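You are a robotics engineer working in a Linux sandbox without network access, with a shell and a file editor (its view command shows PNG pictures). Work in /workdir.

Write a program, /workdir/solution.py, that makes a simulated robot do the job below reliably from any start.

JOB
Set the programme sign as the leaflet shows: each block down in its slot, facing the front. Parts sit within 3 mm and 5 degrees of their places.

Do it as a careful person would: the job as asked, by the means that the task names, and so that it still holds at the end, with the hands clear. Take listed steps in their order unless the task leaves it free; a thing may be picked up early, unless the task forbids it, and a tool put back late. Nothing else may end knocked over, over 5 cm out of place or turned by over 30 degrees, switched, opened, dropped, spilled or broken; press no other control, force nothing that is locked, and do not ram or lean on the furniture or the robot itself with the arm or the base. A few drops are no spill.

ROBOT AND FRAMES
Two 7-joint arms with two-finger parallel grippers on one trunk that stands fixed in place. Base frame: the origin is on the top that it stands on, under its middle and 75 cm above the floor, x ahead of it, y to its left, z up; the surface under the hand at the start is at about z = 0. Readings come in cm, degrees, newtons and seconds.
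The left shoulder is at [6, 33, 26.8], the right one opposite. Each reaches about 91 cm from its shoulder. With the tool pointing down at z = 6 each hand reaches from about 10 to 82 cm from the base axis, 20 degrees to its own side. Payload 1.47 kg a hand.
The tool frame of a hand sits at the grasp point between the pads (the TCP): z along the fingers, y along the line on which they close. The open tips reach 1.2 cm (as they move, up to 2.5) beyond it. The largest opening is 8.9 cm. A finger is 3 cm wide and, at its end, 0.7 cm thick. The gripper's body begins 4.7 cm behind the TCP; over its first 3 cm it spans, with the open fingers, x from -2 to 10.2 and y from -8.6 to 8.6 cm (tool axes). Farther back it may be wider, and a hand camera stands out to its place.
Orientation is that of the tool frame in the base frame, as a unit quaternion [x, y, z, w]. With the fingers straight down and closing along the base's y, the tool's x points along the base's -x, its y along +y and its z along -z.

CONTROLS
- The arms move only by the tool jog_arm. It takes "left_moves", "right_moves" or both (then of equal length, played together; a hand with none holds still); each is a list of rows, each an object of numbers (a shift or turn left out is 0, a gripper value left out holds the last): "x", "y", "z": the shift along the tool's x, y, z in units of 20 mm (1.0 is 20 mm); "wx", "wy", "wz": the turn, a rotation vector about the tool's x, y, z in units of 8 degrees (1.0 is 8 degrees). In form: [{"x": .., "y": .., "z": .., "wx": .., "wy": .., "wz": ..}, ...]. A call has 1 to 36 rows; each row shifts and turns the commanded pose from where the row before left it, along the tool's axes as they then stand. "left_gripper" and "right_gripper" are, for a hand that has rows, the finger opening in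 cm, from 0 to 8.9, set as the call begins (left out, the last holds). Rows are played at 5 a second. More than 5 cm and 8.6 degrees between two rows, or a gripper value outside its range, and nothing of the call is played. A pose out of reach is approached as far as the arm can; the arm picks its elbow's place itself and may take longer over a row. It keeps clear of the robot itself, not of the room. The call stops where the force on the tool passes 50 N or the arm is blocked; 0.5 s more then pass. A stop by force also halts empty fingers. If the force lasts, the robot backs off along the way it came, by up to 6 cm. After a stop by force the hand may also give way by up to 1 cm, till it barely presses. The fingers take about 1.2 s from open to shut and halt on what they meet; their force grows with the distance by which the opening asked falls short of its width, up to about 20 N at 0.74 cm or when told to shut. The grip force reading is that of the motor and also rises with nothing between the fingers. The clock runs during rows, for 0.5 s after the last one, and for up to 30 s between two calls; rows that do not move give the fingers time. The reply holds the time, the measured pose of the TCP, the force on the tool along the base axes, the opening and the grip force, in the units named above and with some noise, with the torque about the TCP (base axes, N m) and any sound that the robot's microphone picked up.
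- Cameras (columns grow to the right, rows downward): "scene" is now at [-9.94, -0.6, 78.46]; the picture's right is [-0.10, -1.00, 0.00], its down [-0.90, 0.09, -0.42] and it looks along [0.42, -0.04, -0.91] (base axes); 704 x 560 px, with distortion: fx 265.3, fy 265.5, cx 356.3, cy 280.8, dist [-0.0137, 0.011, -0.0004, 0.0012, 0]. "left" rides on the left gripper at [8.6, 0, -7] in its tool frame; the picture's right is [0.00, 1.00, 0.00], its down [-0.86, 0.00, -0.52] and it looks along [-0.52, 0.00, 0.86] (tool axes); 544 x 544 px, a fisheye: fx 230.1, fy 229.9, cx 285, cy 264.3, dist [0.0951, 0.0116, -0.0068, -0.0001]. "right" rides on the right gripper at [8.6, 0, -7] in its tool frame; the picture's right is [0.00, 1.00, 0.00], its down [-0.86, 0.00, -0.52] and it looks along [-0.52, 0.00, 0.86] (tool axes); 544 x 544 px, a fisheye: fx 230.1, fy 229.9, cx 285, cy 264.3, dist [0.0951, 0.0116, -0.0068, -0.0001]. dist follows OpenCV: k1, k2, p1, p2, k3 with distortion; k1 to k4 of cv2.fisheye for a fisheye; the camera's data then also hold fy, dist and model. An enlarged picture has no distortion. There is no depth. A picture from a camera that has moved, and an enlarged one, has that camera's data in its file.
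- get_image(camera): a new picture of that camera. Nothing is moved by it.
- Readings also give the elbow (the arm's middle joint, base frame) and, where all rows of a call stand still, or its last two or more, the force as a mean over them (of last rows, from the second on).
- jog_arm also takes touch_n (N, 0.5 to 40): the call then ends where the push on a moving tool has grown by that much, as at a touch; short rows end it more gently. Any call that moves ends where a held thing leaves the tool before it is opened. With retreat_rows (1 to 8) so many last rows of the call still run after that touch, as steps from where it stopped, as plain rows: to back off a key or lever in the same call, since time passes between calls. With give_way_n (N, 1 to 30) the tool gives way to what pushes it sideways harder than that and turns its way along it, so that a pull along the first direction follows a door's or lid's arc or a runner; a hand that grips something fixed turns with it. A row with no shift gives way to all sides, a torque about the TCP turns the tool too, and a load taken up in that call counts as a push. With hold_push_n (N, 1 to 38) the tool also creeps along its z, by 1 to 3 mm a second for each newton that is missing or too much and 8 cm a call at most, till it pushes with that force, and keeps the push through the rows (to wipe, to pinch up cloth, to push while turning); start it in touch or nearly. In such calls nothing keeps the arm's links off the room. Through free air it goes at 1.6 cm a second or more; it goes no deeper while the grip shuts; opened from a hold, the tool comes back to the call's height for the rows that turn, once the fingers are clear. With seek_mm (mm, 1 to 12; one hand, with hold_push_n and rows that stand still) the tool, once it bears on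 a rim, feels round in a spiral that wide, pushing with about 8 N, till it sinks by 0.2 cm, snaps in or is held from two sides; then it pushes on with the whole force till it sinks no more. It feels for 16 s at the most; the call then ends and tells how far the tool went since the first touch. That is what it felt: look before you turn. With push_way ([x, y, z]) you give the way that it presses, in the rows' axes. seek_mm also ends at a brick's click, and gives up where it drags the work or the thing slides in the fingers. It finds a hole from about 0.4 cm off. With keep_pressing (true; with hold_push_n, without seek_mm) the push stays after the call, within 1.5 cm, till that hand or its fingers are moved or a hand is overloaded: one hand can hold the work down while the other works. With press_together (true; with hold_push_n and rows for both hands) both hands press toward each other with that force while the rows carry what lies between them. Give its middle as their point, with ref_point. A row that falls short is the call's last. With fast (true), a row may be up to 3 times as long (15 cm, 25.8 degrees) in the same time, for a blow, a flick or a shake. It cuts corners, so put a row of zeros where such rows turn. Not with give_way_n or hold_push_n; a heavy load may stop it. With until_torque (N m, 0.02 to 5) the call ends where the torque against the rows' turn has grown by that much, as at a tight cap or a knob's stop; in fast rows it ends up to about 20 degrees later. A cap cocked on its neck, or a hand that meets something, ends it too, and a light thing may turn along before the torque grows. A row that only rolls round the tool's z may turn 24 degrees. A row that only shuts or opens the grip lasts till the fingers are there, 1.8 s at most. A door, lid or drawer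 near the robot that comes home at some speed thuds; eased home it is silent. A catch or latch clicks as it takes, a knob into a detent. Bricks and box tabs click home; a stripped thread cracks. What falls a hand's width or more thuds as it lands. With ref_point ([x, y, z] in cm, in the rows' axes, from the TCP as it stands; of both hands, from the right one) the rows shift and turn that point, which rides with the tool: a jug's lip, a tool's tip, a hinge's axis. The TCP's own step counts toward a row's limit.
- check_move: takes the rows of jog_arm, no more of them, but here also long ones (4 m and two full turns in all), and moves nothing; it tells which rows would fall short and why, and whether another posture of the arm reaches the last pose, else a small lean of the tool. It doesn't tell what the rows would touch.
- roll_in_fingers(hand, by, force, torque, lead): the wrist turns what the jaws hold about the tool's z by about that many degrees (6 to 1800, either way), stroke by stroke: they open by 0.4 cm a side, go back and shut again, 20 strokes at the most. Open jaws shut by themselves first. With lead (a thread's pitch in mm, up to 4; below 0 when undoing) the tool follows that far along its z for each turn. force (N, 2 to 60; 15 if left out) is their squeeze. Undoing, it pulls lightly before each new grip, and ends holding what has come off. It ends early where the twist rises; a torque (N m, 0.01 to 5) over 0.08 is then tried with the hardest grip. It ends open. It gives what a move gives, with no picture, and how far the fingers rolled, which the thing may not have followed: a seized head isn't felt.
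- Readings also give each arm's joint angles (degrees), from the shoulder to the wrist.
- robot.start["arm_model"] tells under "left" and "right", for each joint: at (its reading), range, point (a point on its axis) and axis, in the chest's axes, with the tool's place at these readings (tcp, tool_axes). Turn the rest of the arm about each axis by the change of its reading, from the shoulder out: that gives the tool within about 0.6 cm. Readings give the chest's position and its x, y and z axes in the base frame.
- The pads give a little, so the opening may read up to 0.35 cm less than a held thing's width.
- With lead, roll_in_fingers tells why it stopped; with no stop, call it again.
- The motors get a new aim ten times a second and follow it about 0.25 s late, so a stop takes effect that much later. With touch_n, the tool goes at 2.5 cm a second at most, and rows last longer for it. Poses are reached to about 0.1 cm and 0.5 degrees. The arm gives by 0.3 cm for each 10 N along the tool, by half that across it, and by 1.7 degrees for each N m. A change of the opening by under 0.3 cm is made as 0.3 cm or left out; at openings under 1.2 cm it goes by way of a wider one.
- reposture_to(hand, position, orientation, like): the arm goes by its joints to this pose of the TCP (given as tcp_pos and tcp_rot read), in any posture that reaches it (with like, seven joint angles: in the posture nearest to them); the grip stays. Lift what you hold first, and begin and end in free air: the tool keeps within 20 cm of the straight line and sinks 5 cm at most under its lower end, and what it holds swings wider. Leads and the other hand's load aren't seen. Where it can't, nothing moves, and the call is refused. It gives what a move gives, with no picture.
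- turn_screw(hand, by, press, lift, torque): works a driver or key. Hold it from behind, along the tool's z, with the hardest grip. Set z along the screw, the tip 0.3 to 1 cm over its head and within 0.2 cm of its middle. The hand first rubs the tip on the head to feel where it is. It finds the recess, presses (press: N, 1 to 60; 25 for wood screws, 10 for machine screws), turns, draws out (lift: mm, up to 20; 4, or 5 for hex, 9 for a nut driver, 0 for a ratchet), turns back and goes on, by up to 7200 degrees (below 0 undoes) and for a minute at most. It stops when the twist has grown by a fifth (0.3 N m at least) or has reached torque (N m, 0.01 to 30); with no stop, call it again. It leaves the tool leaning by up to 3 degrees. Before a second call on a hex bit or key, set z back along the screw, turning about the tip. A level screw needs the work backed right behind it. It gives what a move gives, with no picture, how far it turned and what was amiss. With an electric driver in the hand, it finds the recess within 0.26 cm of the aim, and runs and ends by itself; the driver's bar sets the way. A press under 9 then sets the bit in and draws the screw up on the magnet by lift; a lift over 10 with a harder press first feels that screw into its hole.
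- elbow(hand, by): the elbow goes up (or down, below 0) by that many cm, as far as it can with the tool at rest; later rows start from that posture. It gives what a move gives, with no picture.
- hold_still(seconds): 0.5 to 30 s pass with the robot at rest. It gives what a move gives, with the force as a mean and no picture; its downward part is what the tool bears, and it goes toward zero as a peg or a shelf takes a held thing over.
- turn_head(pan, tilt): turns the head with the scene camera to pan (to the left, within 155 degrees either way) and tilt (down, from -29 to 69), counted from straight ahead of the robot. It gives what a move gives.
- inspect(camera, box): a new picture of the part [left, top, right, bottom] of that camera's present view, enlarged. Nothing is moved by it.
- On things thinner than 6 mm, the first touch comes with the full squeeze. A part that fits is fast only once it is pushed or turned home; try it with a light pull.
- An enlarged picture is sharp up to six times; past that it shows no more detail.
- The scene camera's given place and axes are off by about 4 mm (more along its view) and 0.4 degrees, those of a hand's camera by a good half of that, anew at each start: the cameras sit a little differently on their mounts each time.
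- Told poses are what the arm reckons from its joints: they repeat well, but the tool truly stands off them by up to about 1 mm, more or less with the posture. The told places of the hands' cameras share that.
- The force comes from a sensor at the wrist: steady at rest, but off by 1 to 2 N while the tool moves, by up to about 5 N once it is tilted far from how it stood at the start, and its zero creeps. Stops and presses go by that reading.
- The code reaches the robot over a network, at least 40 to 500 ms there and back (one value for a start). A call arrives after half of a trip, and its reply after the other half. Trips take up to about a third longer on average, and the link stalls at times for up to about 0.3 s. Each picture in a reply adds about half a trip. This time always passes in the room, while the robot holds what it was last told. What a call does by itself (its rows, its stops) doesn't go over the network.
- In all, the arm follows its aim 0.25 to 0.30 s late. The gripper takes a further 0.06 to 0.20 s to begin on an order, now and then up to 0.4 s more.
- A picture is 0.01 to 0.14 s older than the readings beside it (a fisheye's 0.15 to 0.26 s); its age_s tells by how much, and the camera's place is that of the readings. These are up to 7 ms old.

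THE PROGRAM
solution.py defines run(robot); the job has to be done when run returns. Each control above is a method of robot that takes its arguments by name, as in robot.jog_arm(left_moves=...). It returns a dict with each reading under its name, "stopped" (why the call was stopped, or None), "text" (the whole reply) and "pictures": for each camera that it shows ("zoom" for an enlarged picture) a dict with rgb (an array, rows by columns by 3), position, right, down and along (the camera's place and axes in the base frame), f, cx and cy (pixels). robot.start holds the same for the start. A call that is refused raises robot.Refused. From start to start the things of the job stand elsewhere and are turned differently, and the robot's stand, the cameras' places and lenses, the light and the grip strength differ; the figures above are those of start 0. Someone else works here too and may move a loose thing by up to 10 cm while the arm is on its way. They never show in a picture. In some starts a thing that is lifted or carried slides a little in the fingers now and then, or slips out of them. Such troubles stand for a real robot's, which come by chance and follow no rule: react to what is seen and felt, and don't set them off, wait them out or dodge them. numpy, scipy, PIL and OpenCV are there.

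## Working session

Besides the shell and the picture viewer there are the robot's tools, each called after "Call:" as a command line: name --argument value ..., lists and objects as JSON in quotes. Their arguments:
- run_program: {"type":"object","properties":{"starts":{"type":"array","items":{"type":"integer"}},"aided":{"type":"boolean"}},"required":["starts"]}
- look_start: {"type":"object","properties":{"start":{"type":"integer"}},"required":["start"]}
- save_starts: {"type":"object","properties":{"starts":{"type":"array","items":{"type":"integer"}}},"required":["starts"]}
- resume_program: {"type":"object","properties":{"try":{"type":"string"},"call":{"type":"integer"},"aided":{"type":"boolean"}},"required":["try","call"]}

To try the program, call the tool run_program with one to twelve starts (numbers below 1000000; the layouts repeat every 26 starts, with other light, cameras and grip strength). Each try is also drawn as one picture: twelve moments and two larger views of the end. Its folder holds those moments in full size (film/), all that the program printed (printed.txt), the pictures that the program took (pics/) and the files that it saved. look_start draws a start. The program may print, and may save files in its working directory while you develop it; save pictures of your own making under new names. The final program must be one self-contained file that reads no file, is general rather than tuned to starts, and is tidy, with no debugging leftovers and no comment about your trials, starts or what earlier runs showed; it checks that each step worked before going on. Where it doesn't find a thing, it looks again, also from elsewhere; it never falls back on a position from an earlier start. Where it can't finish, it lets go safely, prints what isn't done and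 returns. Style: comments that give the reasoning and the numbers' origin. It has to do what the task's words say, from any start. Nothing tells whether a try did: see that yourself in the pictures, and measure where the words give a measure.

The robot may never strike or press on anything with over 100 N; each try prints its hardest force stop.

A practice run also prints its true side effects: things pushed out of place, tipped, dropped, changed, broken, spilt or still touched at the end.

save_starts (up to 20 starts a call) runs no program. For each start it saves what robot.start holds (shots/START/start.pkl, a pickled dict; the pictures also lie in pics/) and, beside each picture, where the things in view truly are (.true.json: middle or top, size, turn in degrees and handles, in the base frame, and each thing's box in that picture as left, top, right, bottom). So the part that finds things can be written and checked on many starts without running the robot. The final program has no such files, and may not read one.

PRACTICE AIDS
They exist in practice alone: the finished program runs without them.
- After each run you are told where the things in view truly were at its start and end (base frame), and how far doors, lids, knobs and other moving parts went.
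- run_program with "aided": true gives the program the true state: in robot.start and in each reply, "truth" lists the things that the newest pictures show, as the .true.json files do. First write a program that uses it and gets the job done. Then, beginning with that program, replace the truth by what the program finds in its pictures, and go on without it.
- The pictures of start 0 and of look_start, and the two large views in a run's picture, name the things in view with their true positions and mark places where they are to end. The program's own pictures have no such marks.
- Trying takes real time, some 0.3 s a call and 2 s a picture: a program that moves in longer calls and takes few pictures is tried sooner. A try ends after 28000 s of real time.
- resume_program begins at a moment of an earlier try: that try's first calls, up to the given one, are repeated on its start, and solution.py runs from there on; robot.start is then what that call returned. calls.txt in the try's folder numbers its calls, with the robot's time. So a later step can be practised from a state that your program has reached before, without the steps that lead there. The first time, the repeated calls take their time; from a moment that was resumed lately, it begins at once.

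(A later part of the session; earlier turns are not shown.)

```bash
cd /workdir && cat src/d_arm.py dev/shim.py dev/mk.sh
```

```text
# ---------------------------------------------------------------- the arms

HOVER = 5.6     # lifts a finger tip, or a held block's foot, clear of the blocks in the trays
SPARE = 1.6     # how much wider than a block the fingers open
TOUCH = 4.0     # a touch; the force reading is off by up to 2 N while the tool moves


def enlarge(robot, camera, view, points):
    """An enlarged picture of the part of that camera's view that holds the points."""
    pixels = np.column_stack(view.pixels(points)[:2])
    size = np.array(view.rgb.shape[1::-1])
    half = size / 2 * np.clip(max(np.ptp(pixels, axis=0) / size), 1 / 6, 1)     # sharp up to six times
    middle = np.clip((pixels.min(0) + pixels.max(0)) / 2, half, size - half)
    box = [int(value) for value in (*(middle - half), *(middle + half))]
    return robot.inspect(camera=camera, box=box)['pictures']['zoom']


class Arm:
    """One arm and its camera. Its moves are laid out round its own shoulder."""

    def __init__(self, robot, name):
        self.robot, self.name = robot, name
        self.side = 1 if name == 'left' else -1
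        self.shoulder = np.array([6.0, 33.0 * self.side])
        self.note(robot.start)
        picture = robot.start['pictures'][name]
        self.cast = colour_cast(picture['rgb'])
        self.camera = View(picture, self.cast)
        self.mount = inv(self.tool) @ self.camera.pose
        self.correction = np.eye(4)
        self.parked = False
        self.gripped = None     # the opening while it holds a block

    def note(self, reply):
        axes = Rotation.from_quat(reply[self.name + '_tcp_rot']).as_matrix()
        self.tool = frame(reply[self.name + '_tcp_pos'], axes)
        self.opening = reply[self.name + '_grip_width']
        self.parked = False
        return reply['stopped']

    def foresee(self, tool):
        """The camera's view from that pose of the tool, without its picture."""
        view = copy.copy(self.camera)
        view.pose = tool @ self.mount @ self.correction
        view.eye, view.screens = view.pose[:3, 3], hand_screens(tool, self.opening)
        return view

    def look(self, points=None):
        """A new picture, enlarged to the points if there are any."""
        if points is None:
            picture = self.robot.get_image(camera=self.name)['pictures'][self.name]
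        else:
            picture = enlarge(self.robot, self.name, self.foresee(self.tool), points)
        return View(picture, self.cast, self.correction, hand_screens(self.tool, self.opening))

    def polar(self, tool):
        """Radius and azimuth about the shoulder, and the twist of the last joint."""
        way = tool[:2, 3] - self.shoulder
        return np.array([norm(way), heading(way), (heading(tool[:3, 1]) - heading(way) + 270) % 360 - 180])

    def from_polar(self, radius, azimuth, twist, height):
        return shift(*self.shoulder) @ turn(z=azimuth) @ shift(radius, 0, height) @ turn(z=twist) @ DOWN

    def may_reach(self, tool):
        """A quick guess that spares calls of check_move. The last joint ends at 175 degrees."""
        wrist, _, twist = self.polar(tool @ shift(z=-20))
        return 15 < wrist < 73 and max(abs(twist), abs(self.polar(tool)[2])) < 171 and tool[2, 2] < -0.45

    def entry(self, tool):
        """The pose, high up and well short of the leaflet, from which the hand goes to that one."""
        radius, azimuth, twist = self.polar(tool)
        return self.from_polar(np.clip(radius, 24, 32), azimuth, twist, max(24, tool[2, 3]))

    def route(self, start, end, height):
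        """Poses from above one pose to above the other, round the shoulder and within the twist's range."""
        ends = np.array([self.polar(start), self.polar(end)])
        leans = [inv(self.from_polar(*polar, pose[2, 3])) @ pose for polar, pose in zip(ends, (start, end))]
        ends[:, 0] = np.maximum(ends[:, 0], 23)
        poses = [self.from_polar(*(ends[0] + part * (ends[1] - ends[0])), height) @ leans[0]
                 @ turn(*part * turn_of(inv(leans[0]) @ leans[1])) for part in np.linspace(0, 1, 9)]
        return [at_height(start, min(height, start[2, 3] + HOVER)), *poses, at_height(end, height)]

    def rows(self, poses, length=4.0, turning=8.0):
        rows = []
        for start, end in zip([self.tool, *poses], poses):
            way, about = (inv(start) @ end)[:3, 3], turn_of(inv(start) @ end)
            count = int(max(norm(way) / length, norm(about) / turning)) + 1
            for i in range(count):
                step = np.r_[apply(turn(*-about * i / count), way) / 2, about / 8] / count    # 2 cm, 8 degrees
                rows.append(dict(zip(('x', 'y', 'z', 'wx', 'wy', 'wz'), step.tolist())))
        return rows

    def check(self, poses):
        return self.robot.check_move(**{self.name + '_moves': self.rows(poses, 200, 200)})['text']

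    def can_follow(self, poses):
        return 'every row is in reach' in self.check(poses)

    def jog(self, rows, **options):
        """Plays the rows; returns why they were stopped, if they were."""
        for first in range(0, len(rows), 36):
            stopped = self.note(self.robot.jog_arm(**{self.name + '_moves': rows[first:first + 36]}, **options))
            if self.gripped and self.opening < self.gripped - 0.4:
                self.gripped = None
                raise Surprise('the block slipped out of the fingers')
            if stopped:
                return stopped
        return None

    def move(self, poses, **options):
        """A move through free air. The two still rows let the arm, which lags, come to rest."""
        stopped = self.jog(self.rows(poses) + [{'x': 0}] * 2, **options)
        if stopped or distance(self.tool, poses[-1]) > 1.0:
            raise Surprise('the %s hand did not get through (%s)' % (self.name, stopped))

    def settle(self, tool):
        """A long move lands up to 1 mm off; a short one after it within 0.2 mm."""
        if distance(self.tool, tool) > 0.03 or angle(self.tool, tool) > 0.25:
            self.move([tool])

    def feel(self, tool):
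        """Goes slowly to the pose or to a touch; returns how far above the pose it ended."""
        self.jog(self.rows([tool], 0.5) + [{'x': 0}], touch_n=TOUCH)
        return self.tool[2, 3] - tool[2, 3]

    def set_fingers(self, opening):
        self.gripped = None
        self.jog([{'x': 0}] * 4, **{self.name + '_gripper': float(opening)})

    def withdraw(self):
        """Straight up, and then in to the entry pose."""
        if self.tool[2, 3] < 22 or self.polar(self.tool)[0] > 44:
            lift = np.clip(20 - self.tool[2, 3], 0, HOVER + 1)
            self.jog(self.rows([raised(self.tool, lift), self.entry(self.tool)]))

    def reposture(self, tool, like):
        self.withdraw()
        orientation = Rotation.from_matrix(tool[:3, :3]).as_quat().tolist()
        self.note(self.robot.reposture_to(hand=self.name, position=tool[:3, 3].tolist(), orientation=orientation,
                                          like=[float(joint) for joint in like]))

    def enter(self, tool):
        """Goes to the entry pose with the elbow up, whatever it drifted to in earlier moves."""
        entry = self.entry(tool)
        if distance(self.tool, entry) > 2 or angle(self.tool, entry) > 10:
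            radius, azimuth, twist = self.polar(entry)
            self.reposture(entry, (-self.side * azimuth, 2.2 * (radius - 46), 0, 195 - 1.7 * radius, 0, 72,
                                   self.side * twist))

    def park(self):
        """Out to the side with the elbow outwards, where it hides least from the head camera."""
        if not self.parked:
            self.reposture(self.from_polar(42.5, 19 * self.side, -35 * self.side, 29), (75, -45, -68, 112, -41, 92, 0))
            self.parked = True


def grips(pose):
    """Ways to hold a block that lies so, best first: the tool in the block's frame, and the width."""
    found = []
    for axis, sign in itertools.product(range(3), (1, -1)):
        closing = sign * pose[:3, axis]
        if abs(closing[2]) > 0.72:
            continue
        down = unit(closing * closing[2] - UP)
        plumb = frame(pose[:3, 3], np.column_stack([np.cross(closing, down), closing, down]))
        below = abs(down @ pose[:3, :3]) @ BLOCK
        deepest = min(below - 0.25, 2.6 - below)    # clear of the ground, and of a pocket's or slot's rim
        face = apply(pose, lattice(*[0 if i == axis else np.arange(0.1 - h, h, 0.2) for i, h in enumerate(BLOCK)]))
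        for tilt, aside in itertools.product(range(-60, 61, 15), (0, -0.45, 0.45, -0.9, 0.9, -1.5, 1.5)):
            tip = deepest - 1.5 * abs(np.sin(np.radians(tilt)))     # a finger's corner goes deepest
            tool = plumb @ shift(aside, 0, tip) @ turn(y=tilt) @ shift(z=-2.5)
            local = apply(inv(tool), face)
            touched = face[(abs(local[..., 0]) < 1.5) & (abs(local[..., 2] - 0.5) < 2)]
            if len(touched) * 0.2 ** 2 > 0.8:       # cm2 under a pad
                cost = (abs(tilt) / 15 + 2 * (axis != 1) + abs(aside) + 25 / len(touched)
                        + abs((touched.mean(0) - pose[:3, 3]) @ plumb[:3, 0]))
                found.append((cost, inv(pose) @ tool, 2 * BLOCK[axis]))
    return [(grip, width) for _, grip, width in sorted(found, key=lambda f: f[0])]


# ======================================================== development shim
import pickle as _pk, time as _tm, traceback as _tb
np.set_printoptions(precision=2, suppress=True, linewidth=200)
_NAMES = {(0, c): ch for c, ch in enumerate('TEA  11:00') if ch != ' '}
_NAMES.update({(1, c): ch for c, ch in enumerate('TALKS 9:30') if ch != ' '})
_out = open('out.txt', 'w', buffering=1)
def _say(*a): print(*a, file=_out)
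def _nm(b): return ''.join(sorted({_NAMES.get(s, '#') for s in b.slots})) or ('?' if b.marked else '_')
def _ps(T): return '%s %s' % (T[:3, 3], Rotation.from_matrix(T[:3, :3]).as_euler('ZYX', degrees=True).round(1))
def _bs(b): return '%s@%s%s q%.2f' % (_nm(b), _ps(b.pose), 'P' if b.pocketed else 'F', b.quality)
class _Robot:
    def __init__(s, r): s.r = r; s.start = r.start; s.Refused = r.Refused; s.n = 0; s.log = [('start', {}, r.start)]; s.truth = r.start.get('truth'); s.t = 0
    def __getattr__(s, k):
        def f(**kw):
            s.n += 1
            try: r = getattr(s.r, k)(**kw)
            except s.r.Refused as e:
                _say('   #%d REFUSED' % s.n, k, e); s.log.append((k, kw, str(e))); raise
            s.log.append((k, kw, r)); s.t = r.get('t', s.t)
            if r.get('truth'): s.truth = r['truth']
            opts = {a: b for a, b in kw.items() if 'moves' not in a}
            if k == 'check_move' and 'every row' not in r['text']: _say('   #%d chk' % s.n, r['text'][:220])
            if k == 'jog_arm' and (r['stopped'] or 'seek_mm' in kw):
                h = 'left' if 'left_moves' in kw else 'right'
                _say('   #%d jog' % s.n, opts, r['stopped'], r[h + '_tcp_pos'], r[h + '_wrist_force'], r[h + '_grip_width'], {a: b for a, b in r.items() if a not in s.start and 'allow' not in a and 'mean' not in a})
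            elif k == 'jog_arm':
                ex = {a: b for a, b in r.items() if a not in s.start and 'allow' not in a and 'mean' not in a}
                if ex: _say('   #%d extra' % s.n, ex)
            return r
        return f
def _wrap(cls, name, before=None, after=None):
    f = getattr(cls, name)
    def g(s, *a, **k):
        if before: _say('#%d t%.0f' % (s.robot.n, s.robot.t), name, before(s, *a, **k))
        r = f(s, *a, **k)
        if after: _say('#%d t%.0f' % (s.robot.n, s.robot.t), name, '->', after(s, r, *a, **k))
        return r
    setattr(cls, name, g)
def _truth(s, p):
    T = [t for t in (s.robot.truth or []) if 'block' in t['name']]
    if not T: return ''
    t = min(T, key=lambda t: norm(np.array(t['centre']) - p))
    return '| true %s %s yaw %s tilt %s' % (t['name'], t['centre'], t['yaw'], t['tilt']) if norm(np.array(t['centre']) - p) < 3 else ''
_wrap(Job, 'survey', after=lambda s, r: '%s filled %d spots %d: ' % (_ps(s.stand), len(s.filled), len(s.spots)) + ' '.join(_nm(b) if b.pocketed and b.quality > .7 else _bs(b) for b in s.blocks))
_wrap(Job, 'calibrate', after=lambda s, r, arm: '%s %s stand %s' % (arm.name, _ps(arm.correction), _ps(s.stand)))
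_wrap(Job, 'examine', before=lambda s, b: _bs(b), after=lambda s, r, b: _bs(b) + (' ' if b in s.blocks else ' REMOVED ') + _truth(s, b.pose[:3, 3]))
_wrap(Job, 'view_from', after=lambda s, r, p, az, b=None: '%s az %.0f %s' % (p, az, r and (r.name, _ps(r.tool))))
_wrap(Job, 'plan', after=lambda s, r, b, sl: '%s %s %s' % (sl, _bs(b), r and (r[0].name, 'w%.1f' % r[2], _ps(r[1] @ DOWN), 'SLOT' if r[3] is None else _ps(r[3]))))
_wrap(Job, 'pick', after=lambda s, r, arm, b, g, w: '%s w%.2f %s' % (_bs(b), arm.opening, _truth(s, b.pose[:3, 3])))
_wrap(Job, 'find_held', after=lambda s, r, arm, h: 'd %s %s q%.2f' % (s.debug_held[0][:3, 3] - h[:3, 3], turn_of(s.debug_held[0] @ inv(h)), s.debug_held[1]) + ' ' + _truth(s, (arm.tool @ h)[:3, 3]) + ' exp ' + _ps(arm.tool @ h))
_wrap(Job, 'check_seated', after=lambda s, r, arm, sl: '%s q%.2f' % (_ps(s.debug_seated[0]), s.debug_seated[1]))
_wrap(Job, 'set_down', after=lambda s, r, arm, b, h, g: _bs(b))
_wrap(Arm, 'feel', after=lambda s, r, t: 'err %s' % (inv(t) @ s.tool)[:3, 3])
_fs = fit_stand
def fit_stand(*a, **k):
    r = _fs(*a, **k); _say('   stand', _ps(r[0]), 'q%.2f' % r[1]); return r
_S = Surprise.__init__
def _si(s, *a): _say('!!! SURPRISE', *a); _S(s, *a)
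Surprise.__init__ = _si
_run = run
def run(robot):
    r = _Robot(robot); t0 = _tm.time()
    try: _run(r)
    except Exception: _say(_tb.format_exc()); print(_tb.format_exc()[-600:])
    finally:
        _say('calls', r.n, 'real %.0f' % (_tm.time() - t0), 'truth', [(t['name'], t['centre'], t['yaw'], t['tilt']) for t in r.truth or []][:1])
        _pk.dump(r.log, open('log.pkl', 'wb'))
cd /workdir; if [ "$1" = final ]; then cat src/[a-y]_*.py > solution.py; else cat src/[a-y]_*.py dev/shim.py > solution.py; fi; python3 -m py_compile solution.py && wc -l solution.py
```

```bash
cd /workdir && cat src/e_job.py
```

```text
# ---------------------------------------------------------------- the job

GOOD_FIT = 0.7      # share of the edges found; a right pose gives 0.8 and more, a wrong one about 0.5


class Job:
    def __init__(self, robot):
        self.robot = robot
        self.arms = [Arm(robot, 'left'), Arm(robot, 'right')]
        self.cast = colour_cast(robot.start['pictures']['scene']['rgb'])
        self.head_correction = np.eye(4)
        self.leaflet = self.stand = None
        self.tiles, self.filled = {}, set()
        self.blocks, self.pockets, self.spots, self.unsearched = [], [], [], []
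        self.calibrated = False

    # ------------------------------------------------------------ what stands where

    def sheet(self):
        return Box.spanning(self.leaflet, (-SHEET[0], -0.2, 0), (SHEET[0], 0.5, SHEET[1]))

    def others(self, block=None):
        return [Box(other.pose, BLOCK) for other in self.blocks if other is not block]

    def explained(self, block=None):
        """The boxes that account for blue in a picture, apart from that block."""
        boxes = self.others(block) + stand_boxes(self.stand, self.filled)[2:]
        return [self.sheet()] + [Box(box.pose, box.half + 0.2) for box in boxes]

    def cloud(self, block=None):
        """Points on all that a hand could run into, apart from that block."""
        small = self.others(block) + [pocket_box(pose) for pose in self.pockets]
        return np.concatenate([self.sheet().skin(1.5)] + [box.skin(0.55) for box in small + stand_boxes(self.stand, self.filled)])

    def note_pocket(self, block):
        if block.pocketed:
            self.pockets = [pose for pose in self.pockets if distance(pose, block.pose) > 2.5] + [block.pose]

    def head_view(self, whole=None, points=None):
        if whole is None:
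            picture = self.robot.get_image(camera='scene')['pictures']['scene']
        else:
            picture = enlarge(self.robot, 'scene', whole, points)
        return View(picture, self.cast, self.head_correction)

    def find_stand(self, view, screens=()):
        screens = [self.sheet(), *screens]
        pose, quality = fit_stand(view, search_stand(view, self.filled, screens), self.filled, screens)
        if quality < 0.6:
            raise Surprise('the stand is not seen well enough')
        return pose

    def survey(self):
        """Parks the hands and finds everything anew with the head camera."""
        for arm in self.arms:
            arm.park()
        whole = self.head_view()
        self.leaflet = find_leaflet(whole)
        if not self.tiles:
            close = self.head_view(whole, self.sheet().corners())
            self.tiles = read_leaflet(close, find_leaflet(close))
        rough = search_stand(whole, self.filled, [self.sheet()])[0]
        close = self.head_view(whole, Box.spanning(rough, (*-STAND - 4, 0), (*STAND + 4, 10)).corners())
        seen = self.find_stand(close)
        if not self.calibrated:
            self.stand = level(seen)
            for arm in self.arms:
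                self.calibrate(arm)
            self.calibrated = True
            return self.survey()
        if distance(seen, self.stand) < 2 and angle(seen, self.stand) < 2:
            # The stand has not moved since a hand measured it: the difference is the head camera's error.
            self.head_correction = self.head_correction @ inv(close.pose) @ self.stand @ inv(seen) @ close.pose
            whole, close = (View(view.lens, self.cast, self.head_correction) for view in (whole, close))
        else:
            self.stand = level(seen)
        self.filled = {slot for slot in self.filled if self.top_is_blue(close, slot)}
        self.blocks = []
        places = [patch.mean(0) for patch in blue_patches(whole, (22, 0, 3.5), 60, self.explained())]
        places = np.reshape([place for place in places if 5 < place[0] < 62], (-1, 3))
        while len(places):
            # One sharp enlargement holds a tray and a bit more.
            group = norm(places - places[places[:, 1].argmax()], axis=1) < 28
            corners = np.concatenate([Box(shift(*place), np.full(3, 3.5)).corners() for place in places[group]])
            close = self.head_view(whole, corners)
            for place in places[group]:
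                self.notice(close, place, 5)
            places = places[~group]
        self.spots = self.bare_spots(whole)
        # The head camera cannot see behind the shoulders, the stand and its own pole.
        self.unsearched = [np.array([x, y, 3.0]) for x, y in ((18, 45), (18, -45), (34, 0), (16, 16), (16, -16),
                                                                (38, 35), (38, -35))]

    def top_is_blue(self, view, slot):
        top = apply(self.stand @ slot_pose(slot), lattice(np.linspace(-1, 1, 11), np.linspace(-0.3, 0.3, 5), BLOCK[2]))
        return is_block(view.colours(top)).mean() > 0.6

    def notice(self, view, place, radius):
        """Adds the blocks round that place that are not yet known."""
        for patch in blue_patches(view, place, radius, self.explained()):
            point = patch.mean(0)
            if norm(point - place) < radius - 2.5 and all(box.gap(point) > 0.6 for box in self.others()):
                block = block_from_one_view(view, point, self.explained())
                block.read([view], self.tiles)
                self.blocks.append(block)
                self.note_pocket(block)

    def bare_spots(self, view):
        """Places with 3 cm of bare table all round, away from the arms' bases and the table's edges."""
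        grid = lattice(np.arange(8, 54, 0.5), np.arange(-44, 44, 0.5), 0)
        rgb = view.colours(grid)
        bare = ~is_wood(rgb) & ~is_block(rgb) & view.sees(grid, [self.sheet()])
        room = 0.5 * cv2.distanceTransform(np.pad(np.uint8(bare), 1), cv2.DIST_L2, 5)[1:-1, 1:-1]
        spots = []
        for i in np.argsort(-room, axis=None)[:np.sum(room > 3)]:
            spot = grid.reshape(-1, 3)[i]
            if (all(norm(spot[:2] - arm.shoulder) > 21 for arm in self.arms)
                    and all(norm(spot - other) > 5 for other in spots)):
                spots.append(spot)
        return spots

    # ------------------------------------------------------------ looking with the hands

    def nearest_arms(self, point):
        return sorted(self.arms, key=lambda arm: norm(point[:2] - arm.shoulder))

    def approach(self, arm, tool, onward=()):
        """Brings the arm to its entry pose, if it can go from there to the tool's pose and on."""
        for other in self.arms:
            if other is not arm:
                other.park()
        if arm.opening > 3.2:
            arm.set_fingers(2 * BLOCK[1] + SPARE)
        if 'no clear posture' in arm.check([tool]):
            return False
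        try:
            arm.enter(tool)
        except self.robot.Refused:
            return False
        return arm.can_follow([raised(tool, HOVER), tool, *onward])

    def calibrate(self, arm):
        """Corrects the hand camera's given place from views of the stand from all sides."""
        views, stands = [], []
        for yaw in (0, 90, 180, 270):
            tool = self.stand @ turn(z=yaw) @ shift(-3, 0, 17) @ DOWN
            if arm.may_reach(tool) and hand_is_clear(tool, self.cloud(), 0, 3) and self.approach(arm, tool):
                arm.move([raised(tool, 3), tool])
                views.append(arm.look())
                stands.append(self.find_stand(views[-1]))
        if len(views) < 2:
            raise Surprise('the %s hand cannot look at the stand' % arm.name)
        correction, stand, miss = solve_mount(views, stands)
        if miss > 0.25:
            raise Surprise('the stand has moved')
        arm.correction, self.stand = arm.correction @ correction, stand

    def view_from(self, point, azimuth, block=None):
        """Puts a hand camera where it looks down on the point from about that side; returns its arm."""
        cloud, near = self.cloud(), Box(shift(*point), np.full(3, 1.6)).corners()
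        screens = self.others(block) + [self.sheet()] + stand_boxes(self.stand, self.filled)
        for (aside, out), arm, twist in itertools.product(
                ((0, 13), (-30, 13), (30, 13), (0, 8), (-50, 12), (50, 12), (-40, 6), (40, 6)),
                self.nearest_arms(point), (-35, 35, 0, -75, 75)):
            eye = shift(*point) @ turn(z=azimuth + aside) @ shift(out, 0, 18)
            tool = eye @ turn(z=twist) @ DOWN @ shift(*-arm.mount[:3, 3])
            view = arm.foresee(tool)
            if (arm.may_reach(tool) and view.sees(near).all() and view.sees(point[None] + 0.5 * UP, screens).all()
                    and way_is_clear(tool, cloud, 0, 3) and self.approach(arm, tool)):
                arm.move([raised(tool, HOVER), tool])
                return arm
        return None

    def examine(self, block):
        """Goes round a block with a hand camera till its pose is sure and its glyph read, or all is seen."""
        block.examined, views = True, []
        front = heading(-block.pose[:3, 1]) if abs(block.pose[2, 1]) < 0.7 else heading(block.pose[:3, 0])
        seats = self.pockets + [self.stand @ slot_pose(slot) for slot in self.tiles if slot not in self.filled]
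        for side in (0, 180, 90, 270):
            point = block.pose[:3, 3]
            arm = self.view_from(point, front + side, block)
            if arm is None:
                continue
            views.append(arm.look(Box(shift(*point), np.full(3, 3.5)).corners()))
            if len(views) > 1:
                found = block_from_views(views, point, self.explained(block), seats)
                if found is None:
                    break
                block.pose, block.pocketed, block.quality = found.pose, found.pocketed, found.quality
                block.slots = set()
                block.read(views, self.tiles)
                if block.quality > GOOD_FIT and (block.slots or not block.upright()):
                    return
        if len(views) < 2 or found is None or block.quality < 0.5:
            self.blocks.remove(block)

    def block_for(self, slot):
        """A block for the slot, or else one that has to be stood up to be read; looks further till there is one."""
        while True:
            for block in self.blocks[:]:
                if not block.pocketed and not block.examined:
                    self.examine(block)
            fitting = [block for block in self.blocks if slot in block.slots]
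            if fitting:
                goal = self.stand @ slot_pose(slot)
                return min(fitting, key=lambda block: (block.pocketed, distance(block.pose, goal)))
            face_down = [block for block in self.blocks if not block.marked and not block.upright()]
            if face_down:
                return face_down[0]
            unread = sorted((b for b in self.blocks if not b.slots and not b.examined), key=lambda b: b.marked)
            if unread and not (unread[0].marked and self.unsearched):
                self.examine(unread[0])
            elif self.unsearched:
                place = self.unsearched.pop(0)
                arm = self.view_from(place + 3 * UP, 90 * np.sign(place[1]))
                if arm:
                    self.notice(arm.look(), place, 16)
            else:
                return None

    # ------------------------------------------------------------ planning

    def carrying(self, arm, start, end, held, cloud):
        """The way from one pose of the tool to the other, as low as is safe; None if there is none."""
        hanging = max(tool[2, 3] - Box(tool @ held, BLOCK).corners()[:, 2].min() for tool in (start, end))
        tallest = max(box.corners()[:, 2].max() for box in self.others() + stand_boxes(self.stand, self.filled))
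        for extra in (1.2, 5, 9):
            poses = arm.route(start, end, tallest + hanging + extra)
            if all(hand_is_clear(tool, cloud, 0, 3, 0.5) and self.sheet().gap(apply(tool, held[:3, 3])) > 3.5
                   for tool in poses[1:]):
                return poses + [end]
        return None

    def rests(self, block, slot):
        """Poses on the bare table in which to set the block down, from upright to how it lies now."""
        goal = self.stand @ slot_pose(slot)
        spots = sorted(self.spots, key=lambda spot: norm(spot - goal[:3, 3]))
        spots = [spot for spot in spots if all(box.gap(spot) > 4 for box in self.others(block))][:8]
        flat = [np.eye(4), turn(x=-90), turn(y=90), turn(y=-90), turn(x=90)]    # up, face up, sides, face down
        for kinds in (flat[:1], flat[1:4], flat[4:]):
            yield (shift(*spot[:2], abs(kind[2, :3]) @ BLOCK) @ turn(z=yaw) @ kind
                   for spot in spots for kind in kinds for yaw in range(0, 360, 30))

    def leads_on(self, rest, slot, cloud):
        """Whether a block stood up so can go to its slot with the tool pointing straight down."""
        goal = self.stand @ slot_pose(slot)
        return rest[2, 2] < 0.9 or any(
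            all(arm.may_reach(tool) and 20 < arm.polar(tool)[0] < 68 for tool in (rest @ grip, goal @ grip))
            and way_is_clear(rest @ grip, cloud, 2 * BLOCK[1], 2 * BLOCK[1] + SPARE, 0.5)
            for arm in self.arms for grip in (shift(z=BLOCK[2]) @ turn(z=yaw) @ DOWN for yaw in (0, 180)))

    def open_goals(self, arm, goals, grip, width, cloud):
        """The first few goals at which the hand, holding the block so, has room and may reach."""
        return list(itertools.islice((goal for goal in goals if arm.may_reach(goal @ grip)
                                      and way_is_clear(goal @ grip, cloud, width, width + 1)), 4))

    def plan(self, block, slot):
        """Chooses arm, grip and goal, and brings the arm to its entry pose. The goal None is the slot."""
        cloud, seat = self.cloud(block), self.stand @ slot_pose(slot)
        ways = [(arm, grip, width) for arm in self.nearest_arms(block.pose[:3, 3]) for grip, width in grips(block.pose)
                if arm.may_reach(block.pose @ grip) and way_is_clear(block.pose @ grip, cloud, width, width + SPARE)]
        unreached = set()
        for direct, goals in zip((True, False, False, False), ([seat], *self.rests(block, slot))):
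            if direct and (slot not in block.slots or block.restage):
                continue
            goals = [goal for goal in goals if direct or self.leads_on(goal, slot, cloud)]
            for i, (arm, grip, width) in enumerate(ways):
                if i in unreached or (direct and (width > 2 * BLOCK[1] or grip[2, 2] > -0.85)):
                    continue
                tool = block.pose @ grip
                for goal in self.open_goals(arm, goals, grip, width, cloud):
                    poses = self.carrying(arm, tool, goal @ grip, inv(grip), cloud)
                    if poses and not self.approach(arm, tool):
                        unreached.add(i)
                        break
                    if poses and arm.can_follow([raised(tool, HOVER), tool, *poses]):
                        return arm, grip, width, None if direct else goal
        return None

    # ------------------------------------------------------------ handling

    def pick(self, arm, block, grip, width):
        """Measures the block from just above it and takes it; returns its pose in the tool's frame."""
        arm.move([raised(block.pose @ grip, HOVER + 3), raised(block.pose @ grip, HOVER)],
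                 **{arm.name + '_gripper': width + SPARE})
        view = arm.look(Box(block.pose, BLOCK + 1.2).corners())
        screens = self.explained(block) + block.screens(block.pose)
        centre = block.pose[:3, 3]
        place, gain, _ = match_outlines(view, is_block, [[Box(shift(*-centre) @ block.pose, BLOCK)]], centre, 1.5, 0.06,
                                        screens)[0]
        guesses = [(block.pose, block.pocketed), (shift(*place - centre) @ block.pose, block.pocketed)]
        found = best_block([view], guesses, RESTING, self.explained(block))
        if found.quality < GOOD_FIT or gain < 1.5:
            raise Surprise('a block is not where it was')
        block.pose = found.pose
        self.note_pocket(block)
        tool = block.pose @ grip
        arm.move([raised(tool, 3.2)])
        if arm.feel(tool) > 0.3:
            raise Surprise('the fingers met something above the block')
        arm.settle(tool)
        off = inv(arm.tool) @ tool
        arm.set_fingers(0)
        if not -0.4 < arm.opening - width < 0.2:    # the pads give by up to 0.35 cm
            arm.set_fingers(width + SPARE)
            raise Surprise('the fingers did not close on the block')
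        arm.gripped = arm.opening
        # The pads square and centre the block; an error along them stays.
        return shift(off[0, 3], 0, off[2, 3]) @ turn(y=turn_of(off)[1]) @ inv(grip)

    def find_held(self, arm, held):
        """Where the block now is in the fingers."""
        view = arm.look(Box(arm.tool @ held, BLOCK + 0.8).corners())
        view.screens = []
        pose, quality = fit_edges([view], block_edges, arm.tool @ held, (0.5, 0.1, 0.5, 0.3, 8, 0.3), lambda pose: (),
                                  axes=arm.tool)
        self.debug_held = (inv(arm.tool) @ pose, quality)
        return held

    def insert(self, arm, block, held, slot):
        """Carries the held block to its slot and feels it in. Returns None, or else how it is now held."""
        for _ in range(4):
            # Look from between the steps, where no other block stands behind the held one.
            seat = slot_pose(slot)
            camera = apply(seat @ inv(held), arm.mount[:3, 3])[0]
            lookout = self.stand @ shift(np.clip(camera, -13, 13) - camera, 0.2 - seat[1, 3]) @ seat @ inv(held)
            ways = [self.carrying(arm, arm.tool, end, held, self.cloud(block))
                    for end in (lookout, self.stand @ seat @ inv(held))]
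            way = next((way[:-1] for way in ways if way and arm.can_follow(way[:-1])), None)
            if way is None:
                break
            arm.move(way)
            before, seen = self.stand, self.find_stand(arm.look(), [Box(arm.tool @ held, BLOCK + 0.5)])
            self.stand = level(seen)
            if distance(before, self.stand) > 2 or angle(before, self.stand) > 4:
                continue
            held = self.find_held(arm, held)
            tool = shift(*(seen @ seat - self.stand @ seat)[:3, 3]) @ self.stand @ seat @ inv(held)
            above, ready = at_height(tool, arm.tool[2, 3]), raised(tool, DEPTH + 0.4)
            if not (way_is_clear(tool, self.cloud(block), 2 * BLOCK[1], 2 * BLOCK[1] + 1, 0.03)
                    and arm.can_follow([above, tool])):
                break
            arm.move([above])
            if arm.feel(ready) < 0.2:
                arm.settle(ready)
            if arm.feel(raised(tool, -0.2)) > 0.45:
                arm.jog([{'x': 0}] * 3, hold_push_n=8, seek_mm=4, push_way=(-arm.tool[2, :3]).tolist())
            if abs(arm.tool[2, 3] - tool[2, 3]) < 0.3:
                arm.set_fingers(2 * BLOCK[1] + 1)
                self.blocks.remove(block)
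                self.check_seated(arm, slot)
                return None
        return held

    def check_seated(self, arm, slot):
        arm.move([raised(arm.tool, 4)])
        arm.move([raised(arm.tool, 2)], **{arm.name + '_gripper': 2 * BLOCK[1] + SPARE})
        seat = self.stand @ slot_pose(slot)
        view = arm.look(Box(seat, BLOCK + 1.2).corners())
        found = best_block([view], [(seat, True)], (0.3, 0.3, 0.3, 2, 2, 2), stand_boxes(self.stand, self.filled)[2:])
        self.debug_seated = (inv(seat) @ found.pose, found.quality)
        if found.quality < 0.5 or distance(found.pose, seat) > 0.4:
            raise Surprise('the block does not sit in its slot')
        self.filled.add(slot)

    def set_down(self, arm, block, held, goals):
        """Sets the held block down by touch at the first goal in reach."""
        cloud, width = self.cloud(block), arm.gripped
        for goal in goals:
            tool = goal @ inv(held)
            way = (self.open_goals(arm, [goal], inv(held), width, cloud)
                   and self.carrying(arm, arm.tool, tool, held, cloud))
            if way and arm.can_follow(way):
                arm.move(way[:-1] + [raised(tool, 2.0)])
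                height = arm.feel(raised(tool, -1.0)) - 1.0
                arm.set_fingers(width + 1)
                arm.move([raised(arm.tool, HOVER)])
                if abs(height) > 0.3:
                    raise Surprise('the block did not come down as it was held')
                block.pose, block.pocketed, block.examined, block.restage = goal, False, bool(block.slots), False
                return
        raise Surprise('there is no place to set the block down')

    def fill(self, slot):
        """Takes one step towards filling the slot; False if there is none to take."""
        block = self.block_for(slot)
        if block is None:
            return False
        seat = self.stand @ slot_pose(slot)
        if slot in block.slots and distance(block.pose, seat) < 0.3 and angle(block.pose, seat) < 5:
            self.blocks.remove(block)
            self.filled.add(slot)
            return True
        planned = self.plan(block, slot)
        if planned is None:
            return False
        arm, grip, width, goal = planned
        held = self.pick(arm, block, grip, width)
        if goal is None:
            held = self.insert(arm, block, held, slot)
        if held is not None:
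            rests = (rest for kind in self.rests(block, slot) for rest in kind
                     if self.leads_on(rest, slot, self.cloud(block)))
            self.set_down(arm, block, held, itertools.chain([] if goal is None else [goal], rests))
        return True

    def work(self):
        """Fills the slots, the lower step first: blocks on the upper one would be in the hand's way."""
        for _ in range(4 * len(self.tiles)):
            if not any(self.fill(slot) for slot in sorted(set(self.tiles) - self.filled)):
                return


def way_is_clear(tool, cloud, narrow, wide, margin=0.1):
    """Whether the hand has room at the pose and on its way down to it."""
    return all(hand_is_clear(raised(tool, by), cloud, narrow, wide, margin) for by in (0, 2, 4.5, 9))


def run(robot):
    job = Job(robot)
    for _ in range(12):
        try:
            job.survey()
            if job.filled == set(job.tiles):
                return
            job.work()
        except Surprise as surprise:
            print('Looking again:', surprise)
```

```bash
cd /workdir && cat dev/lib.py dev/rp.py dev/u8.py; ls runs; ls dev
```

```text
import sys,glob,pickle,time
src=''.join(open(f).read() for f in sorted(glob.glob('/workdir/src/[a-y]_*.py')))
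exec(compile(src,'solution','exec'))
np.set_printoptions(precision=2,suppress=True,linewidth=170)
def tpose(t): return shift(*t['centre'])@turn(z=t['yaw'])
def rpose(r,h): return frame(r[h+'_tcp_pos'],Rotation.from_quat(r[h+'_tcp_rot']).as_matrix())
def load11(s):
    log=pickle.load(open(f'/workdir/runs/011_start{s}/log.pkl','rb'))
    st=log[0][1]; cast={k:colour_cast(p['rgb']) for k,p in st['pictures'].items()}
    out=[]; r0=st; cam='scene'
    for t,r in log[1:]:
        if 'left_tcp_pos' in r: r0=r
        for k,p in r['pictures'].items():
            if k!='zoom': cam=k
            sc=hand_screens(rpose(r0,cam),r0[cam+"_grip_width"]) if cam!='scene' else ()
            v=View(p,cast[cam],screens=sc); v.cam=cam; v.zoom=k=='zoom'; v.r=r0; v.cast=cast[cam]
            out.append(v)
    truth=[r['truth'] for t,r in log if r.get('truth')][0]
    return out,truth
def draw(view,boxes,im=None,col=(0,255,0),k=1):
    if im is None: im=cv2.resize(np.clip(view.rgb[:,:,::-1]*1.3,0,255).astype(np.uint8),None,fx=k,fy=k,interpolation=cv2.INTER_CUBIC)
    for b in boxes:
        c=b.corners()
        for i in range(8):
            for j in (1,2,4):
                if not i&j:
                    P=c[i]+np.linspace(0,1,9)[:,None]*(c[i|j]-c[i]); u,v,ok=view.pixels(P)
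                    if ok.sum()>1: cv2.polylines(im,[np.int32(((np.c_[u,v][ok]+.5)*k-.5)*16)],False,col,1,cv2.LINE_AA,4)
    return im
def mont(ims,cols,name='/workdir/dev/a.png'):
    ims=[i if i.ndim==3 else cv2.cvtColor(i,cv2.COLOR_GRAY2BGR) for i in ims]
    H=max(i.shape[0] for i in ims);W=max(i.shape[1] for i in ims)
    ims=[np.pad(i,((0,H-i.shape[0]),(0,W-i.shape[1]),(0,0))) for i in ims]
    while len(ims)%cols: ims.append(np.zeros_like(ims[0]))
    cv2.imwrite(name,np.vstack([np.hstack(ims[i:i+cols]) for i in range(0,len(ims),cols)]))
S11=(3,7,15,16,18,23,35,46)
NAMES={(0,c):ch for c,ch in enumerate('TEA  11:00') if ch!=' '}; NAMES.update({(1,c):ch for c,ch in enumerate('TALKS 9:30') if ch!=' '})
def nm(b): return ''.join(sorted({NAMES[s] for s in b.slots})) or ('?' if b.marked else '_')
from lib import *
import re
def load(run):
    log=pickle.load(open(f'/workdir/runs/{run}/log.pkl','rb')); txt=open(f'/workdir/runs/{run}/out.txt').read()
    return log,txt
class Fake:
    def __init__(s,log): s.start=log[0][2]
def view_at(log,n,corr={}):
    k,kw,r=log[n]; cam=kw['camera']; st=log[0][2]
    pic=r['pictures']['zoom' if k=='inspect' else cam]
    r0=next(x[2] for x in log[n::-1] if isinstance(x[2],dict) and 'left_tcp_pos' in x[2])
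    v=View(pic,colour_cast(st['pictures'][cam]['rgb']),corr.get(cam,np.eye(4)),hand_screens(rpose(r0,cam),r0[cam+'_grip_width']) if cam!='scene' else ())
    v.tool=rpose(r0,cam) if cam!='scene' else None; v.cam=cam
    return v
def corrs(txt):
    c={}
    for h,a,b in re.findall(r'calibrate -> (\w+) \[(.*?)\] \[(.*?)\]',txt):
        c[h]=frame(np.array(a.split(),float),Rotation.from_euler('ZYX',np.array(b.split(),float),degrees=True).as_matrix())
    return c
def pics(log,a=0,b=None): return [n for n in range(a,b or len(log)) if log[n][0] in('get_image','inspect')]
from rp import *
log,txt=load('013_start1'); C=corrs(txt); ims=[]
for n in [int(x) for x in re.findall(r'#(\d+) t\d+ find_held',txt)][:5]:
    v=view_at(log,n,C); v.screens=[]; held=shift(z=2.2)@DOWN
    p,q=fit_edges([v],block_edges,v.tool@held,(0.5,0.1,0.5,0.3,8,0.3),lambda p:(),axes=v.tool)
    v.rgb*=2; ims.append(draw(v,[Box(p,BLOCK)])[:,150:400])
top=np.hstack(ims); ims=[]
for n in pics(log,148,156)[:1]+pics(log,179,190)[:1]+pics(log,208,214)[:1]:
    v=view_at(log,n,C); im=draw(v,[]); m=is_brown(v.rgb); im2=im.copy(); im2[m]=(0,0,255); im2[is_blue(v.rgb)]=(255,0,0)
    ims+= [im[:420,130:430],im2[:420,130:430]]
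mont([top,np.hstack(ims)],1)
for k,kw,r in log:
    if 'seek_mm' in kw: print(r['text'][-330:]); break
for n,(k,kw,r) in enumerate(log):
    if 'seek_mm' in kw:
        h='left' if 'left_moves' in kw else 'right'; a=rpose(log[n-1][2],h); print(n,h,(inv(a)@rpose(r,h))[:3,3],r[h+'_wrist_force'])
002_start1
004_start1
005_start1
006_start16
006_start18
006_start24
006_start4
007_start1
008_start1
009_start24
010_start24
011_start15
011_start16
011_start18
011_start23
011_start3
011_start35
011_start46
011_start7
012_start1
013_start1
a.png
b.png
base.py
common.py
lib.py
mk.sh
mont.py
ov.py
ov1.png
ov2.png
rp.py
shim.py
t1.py
t2.py
t3.py
t4.py
t5.py
u1.py
u2.py
u3.py
u4.py
u5.py
u6.py
u7.py
u8.py
```

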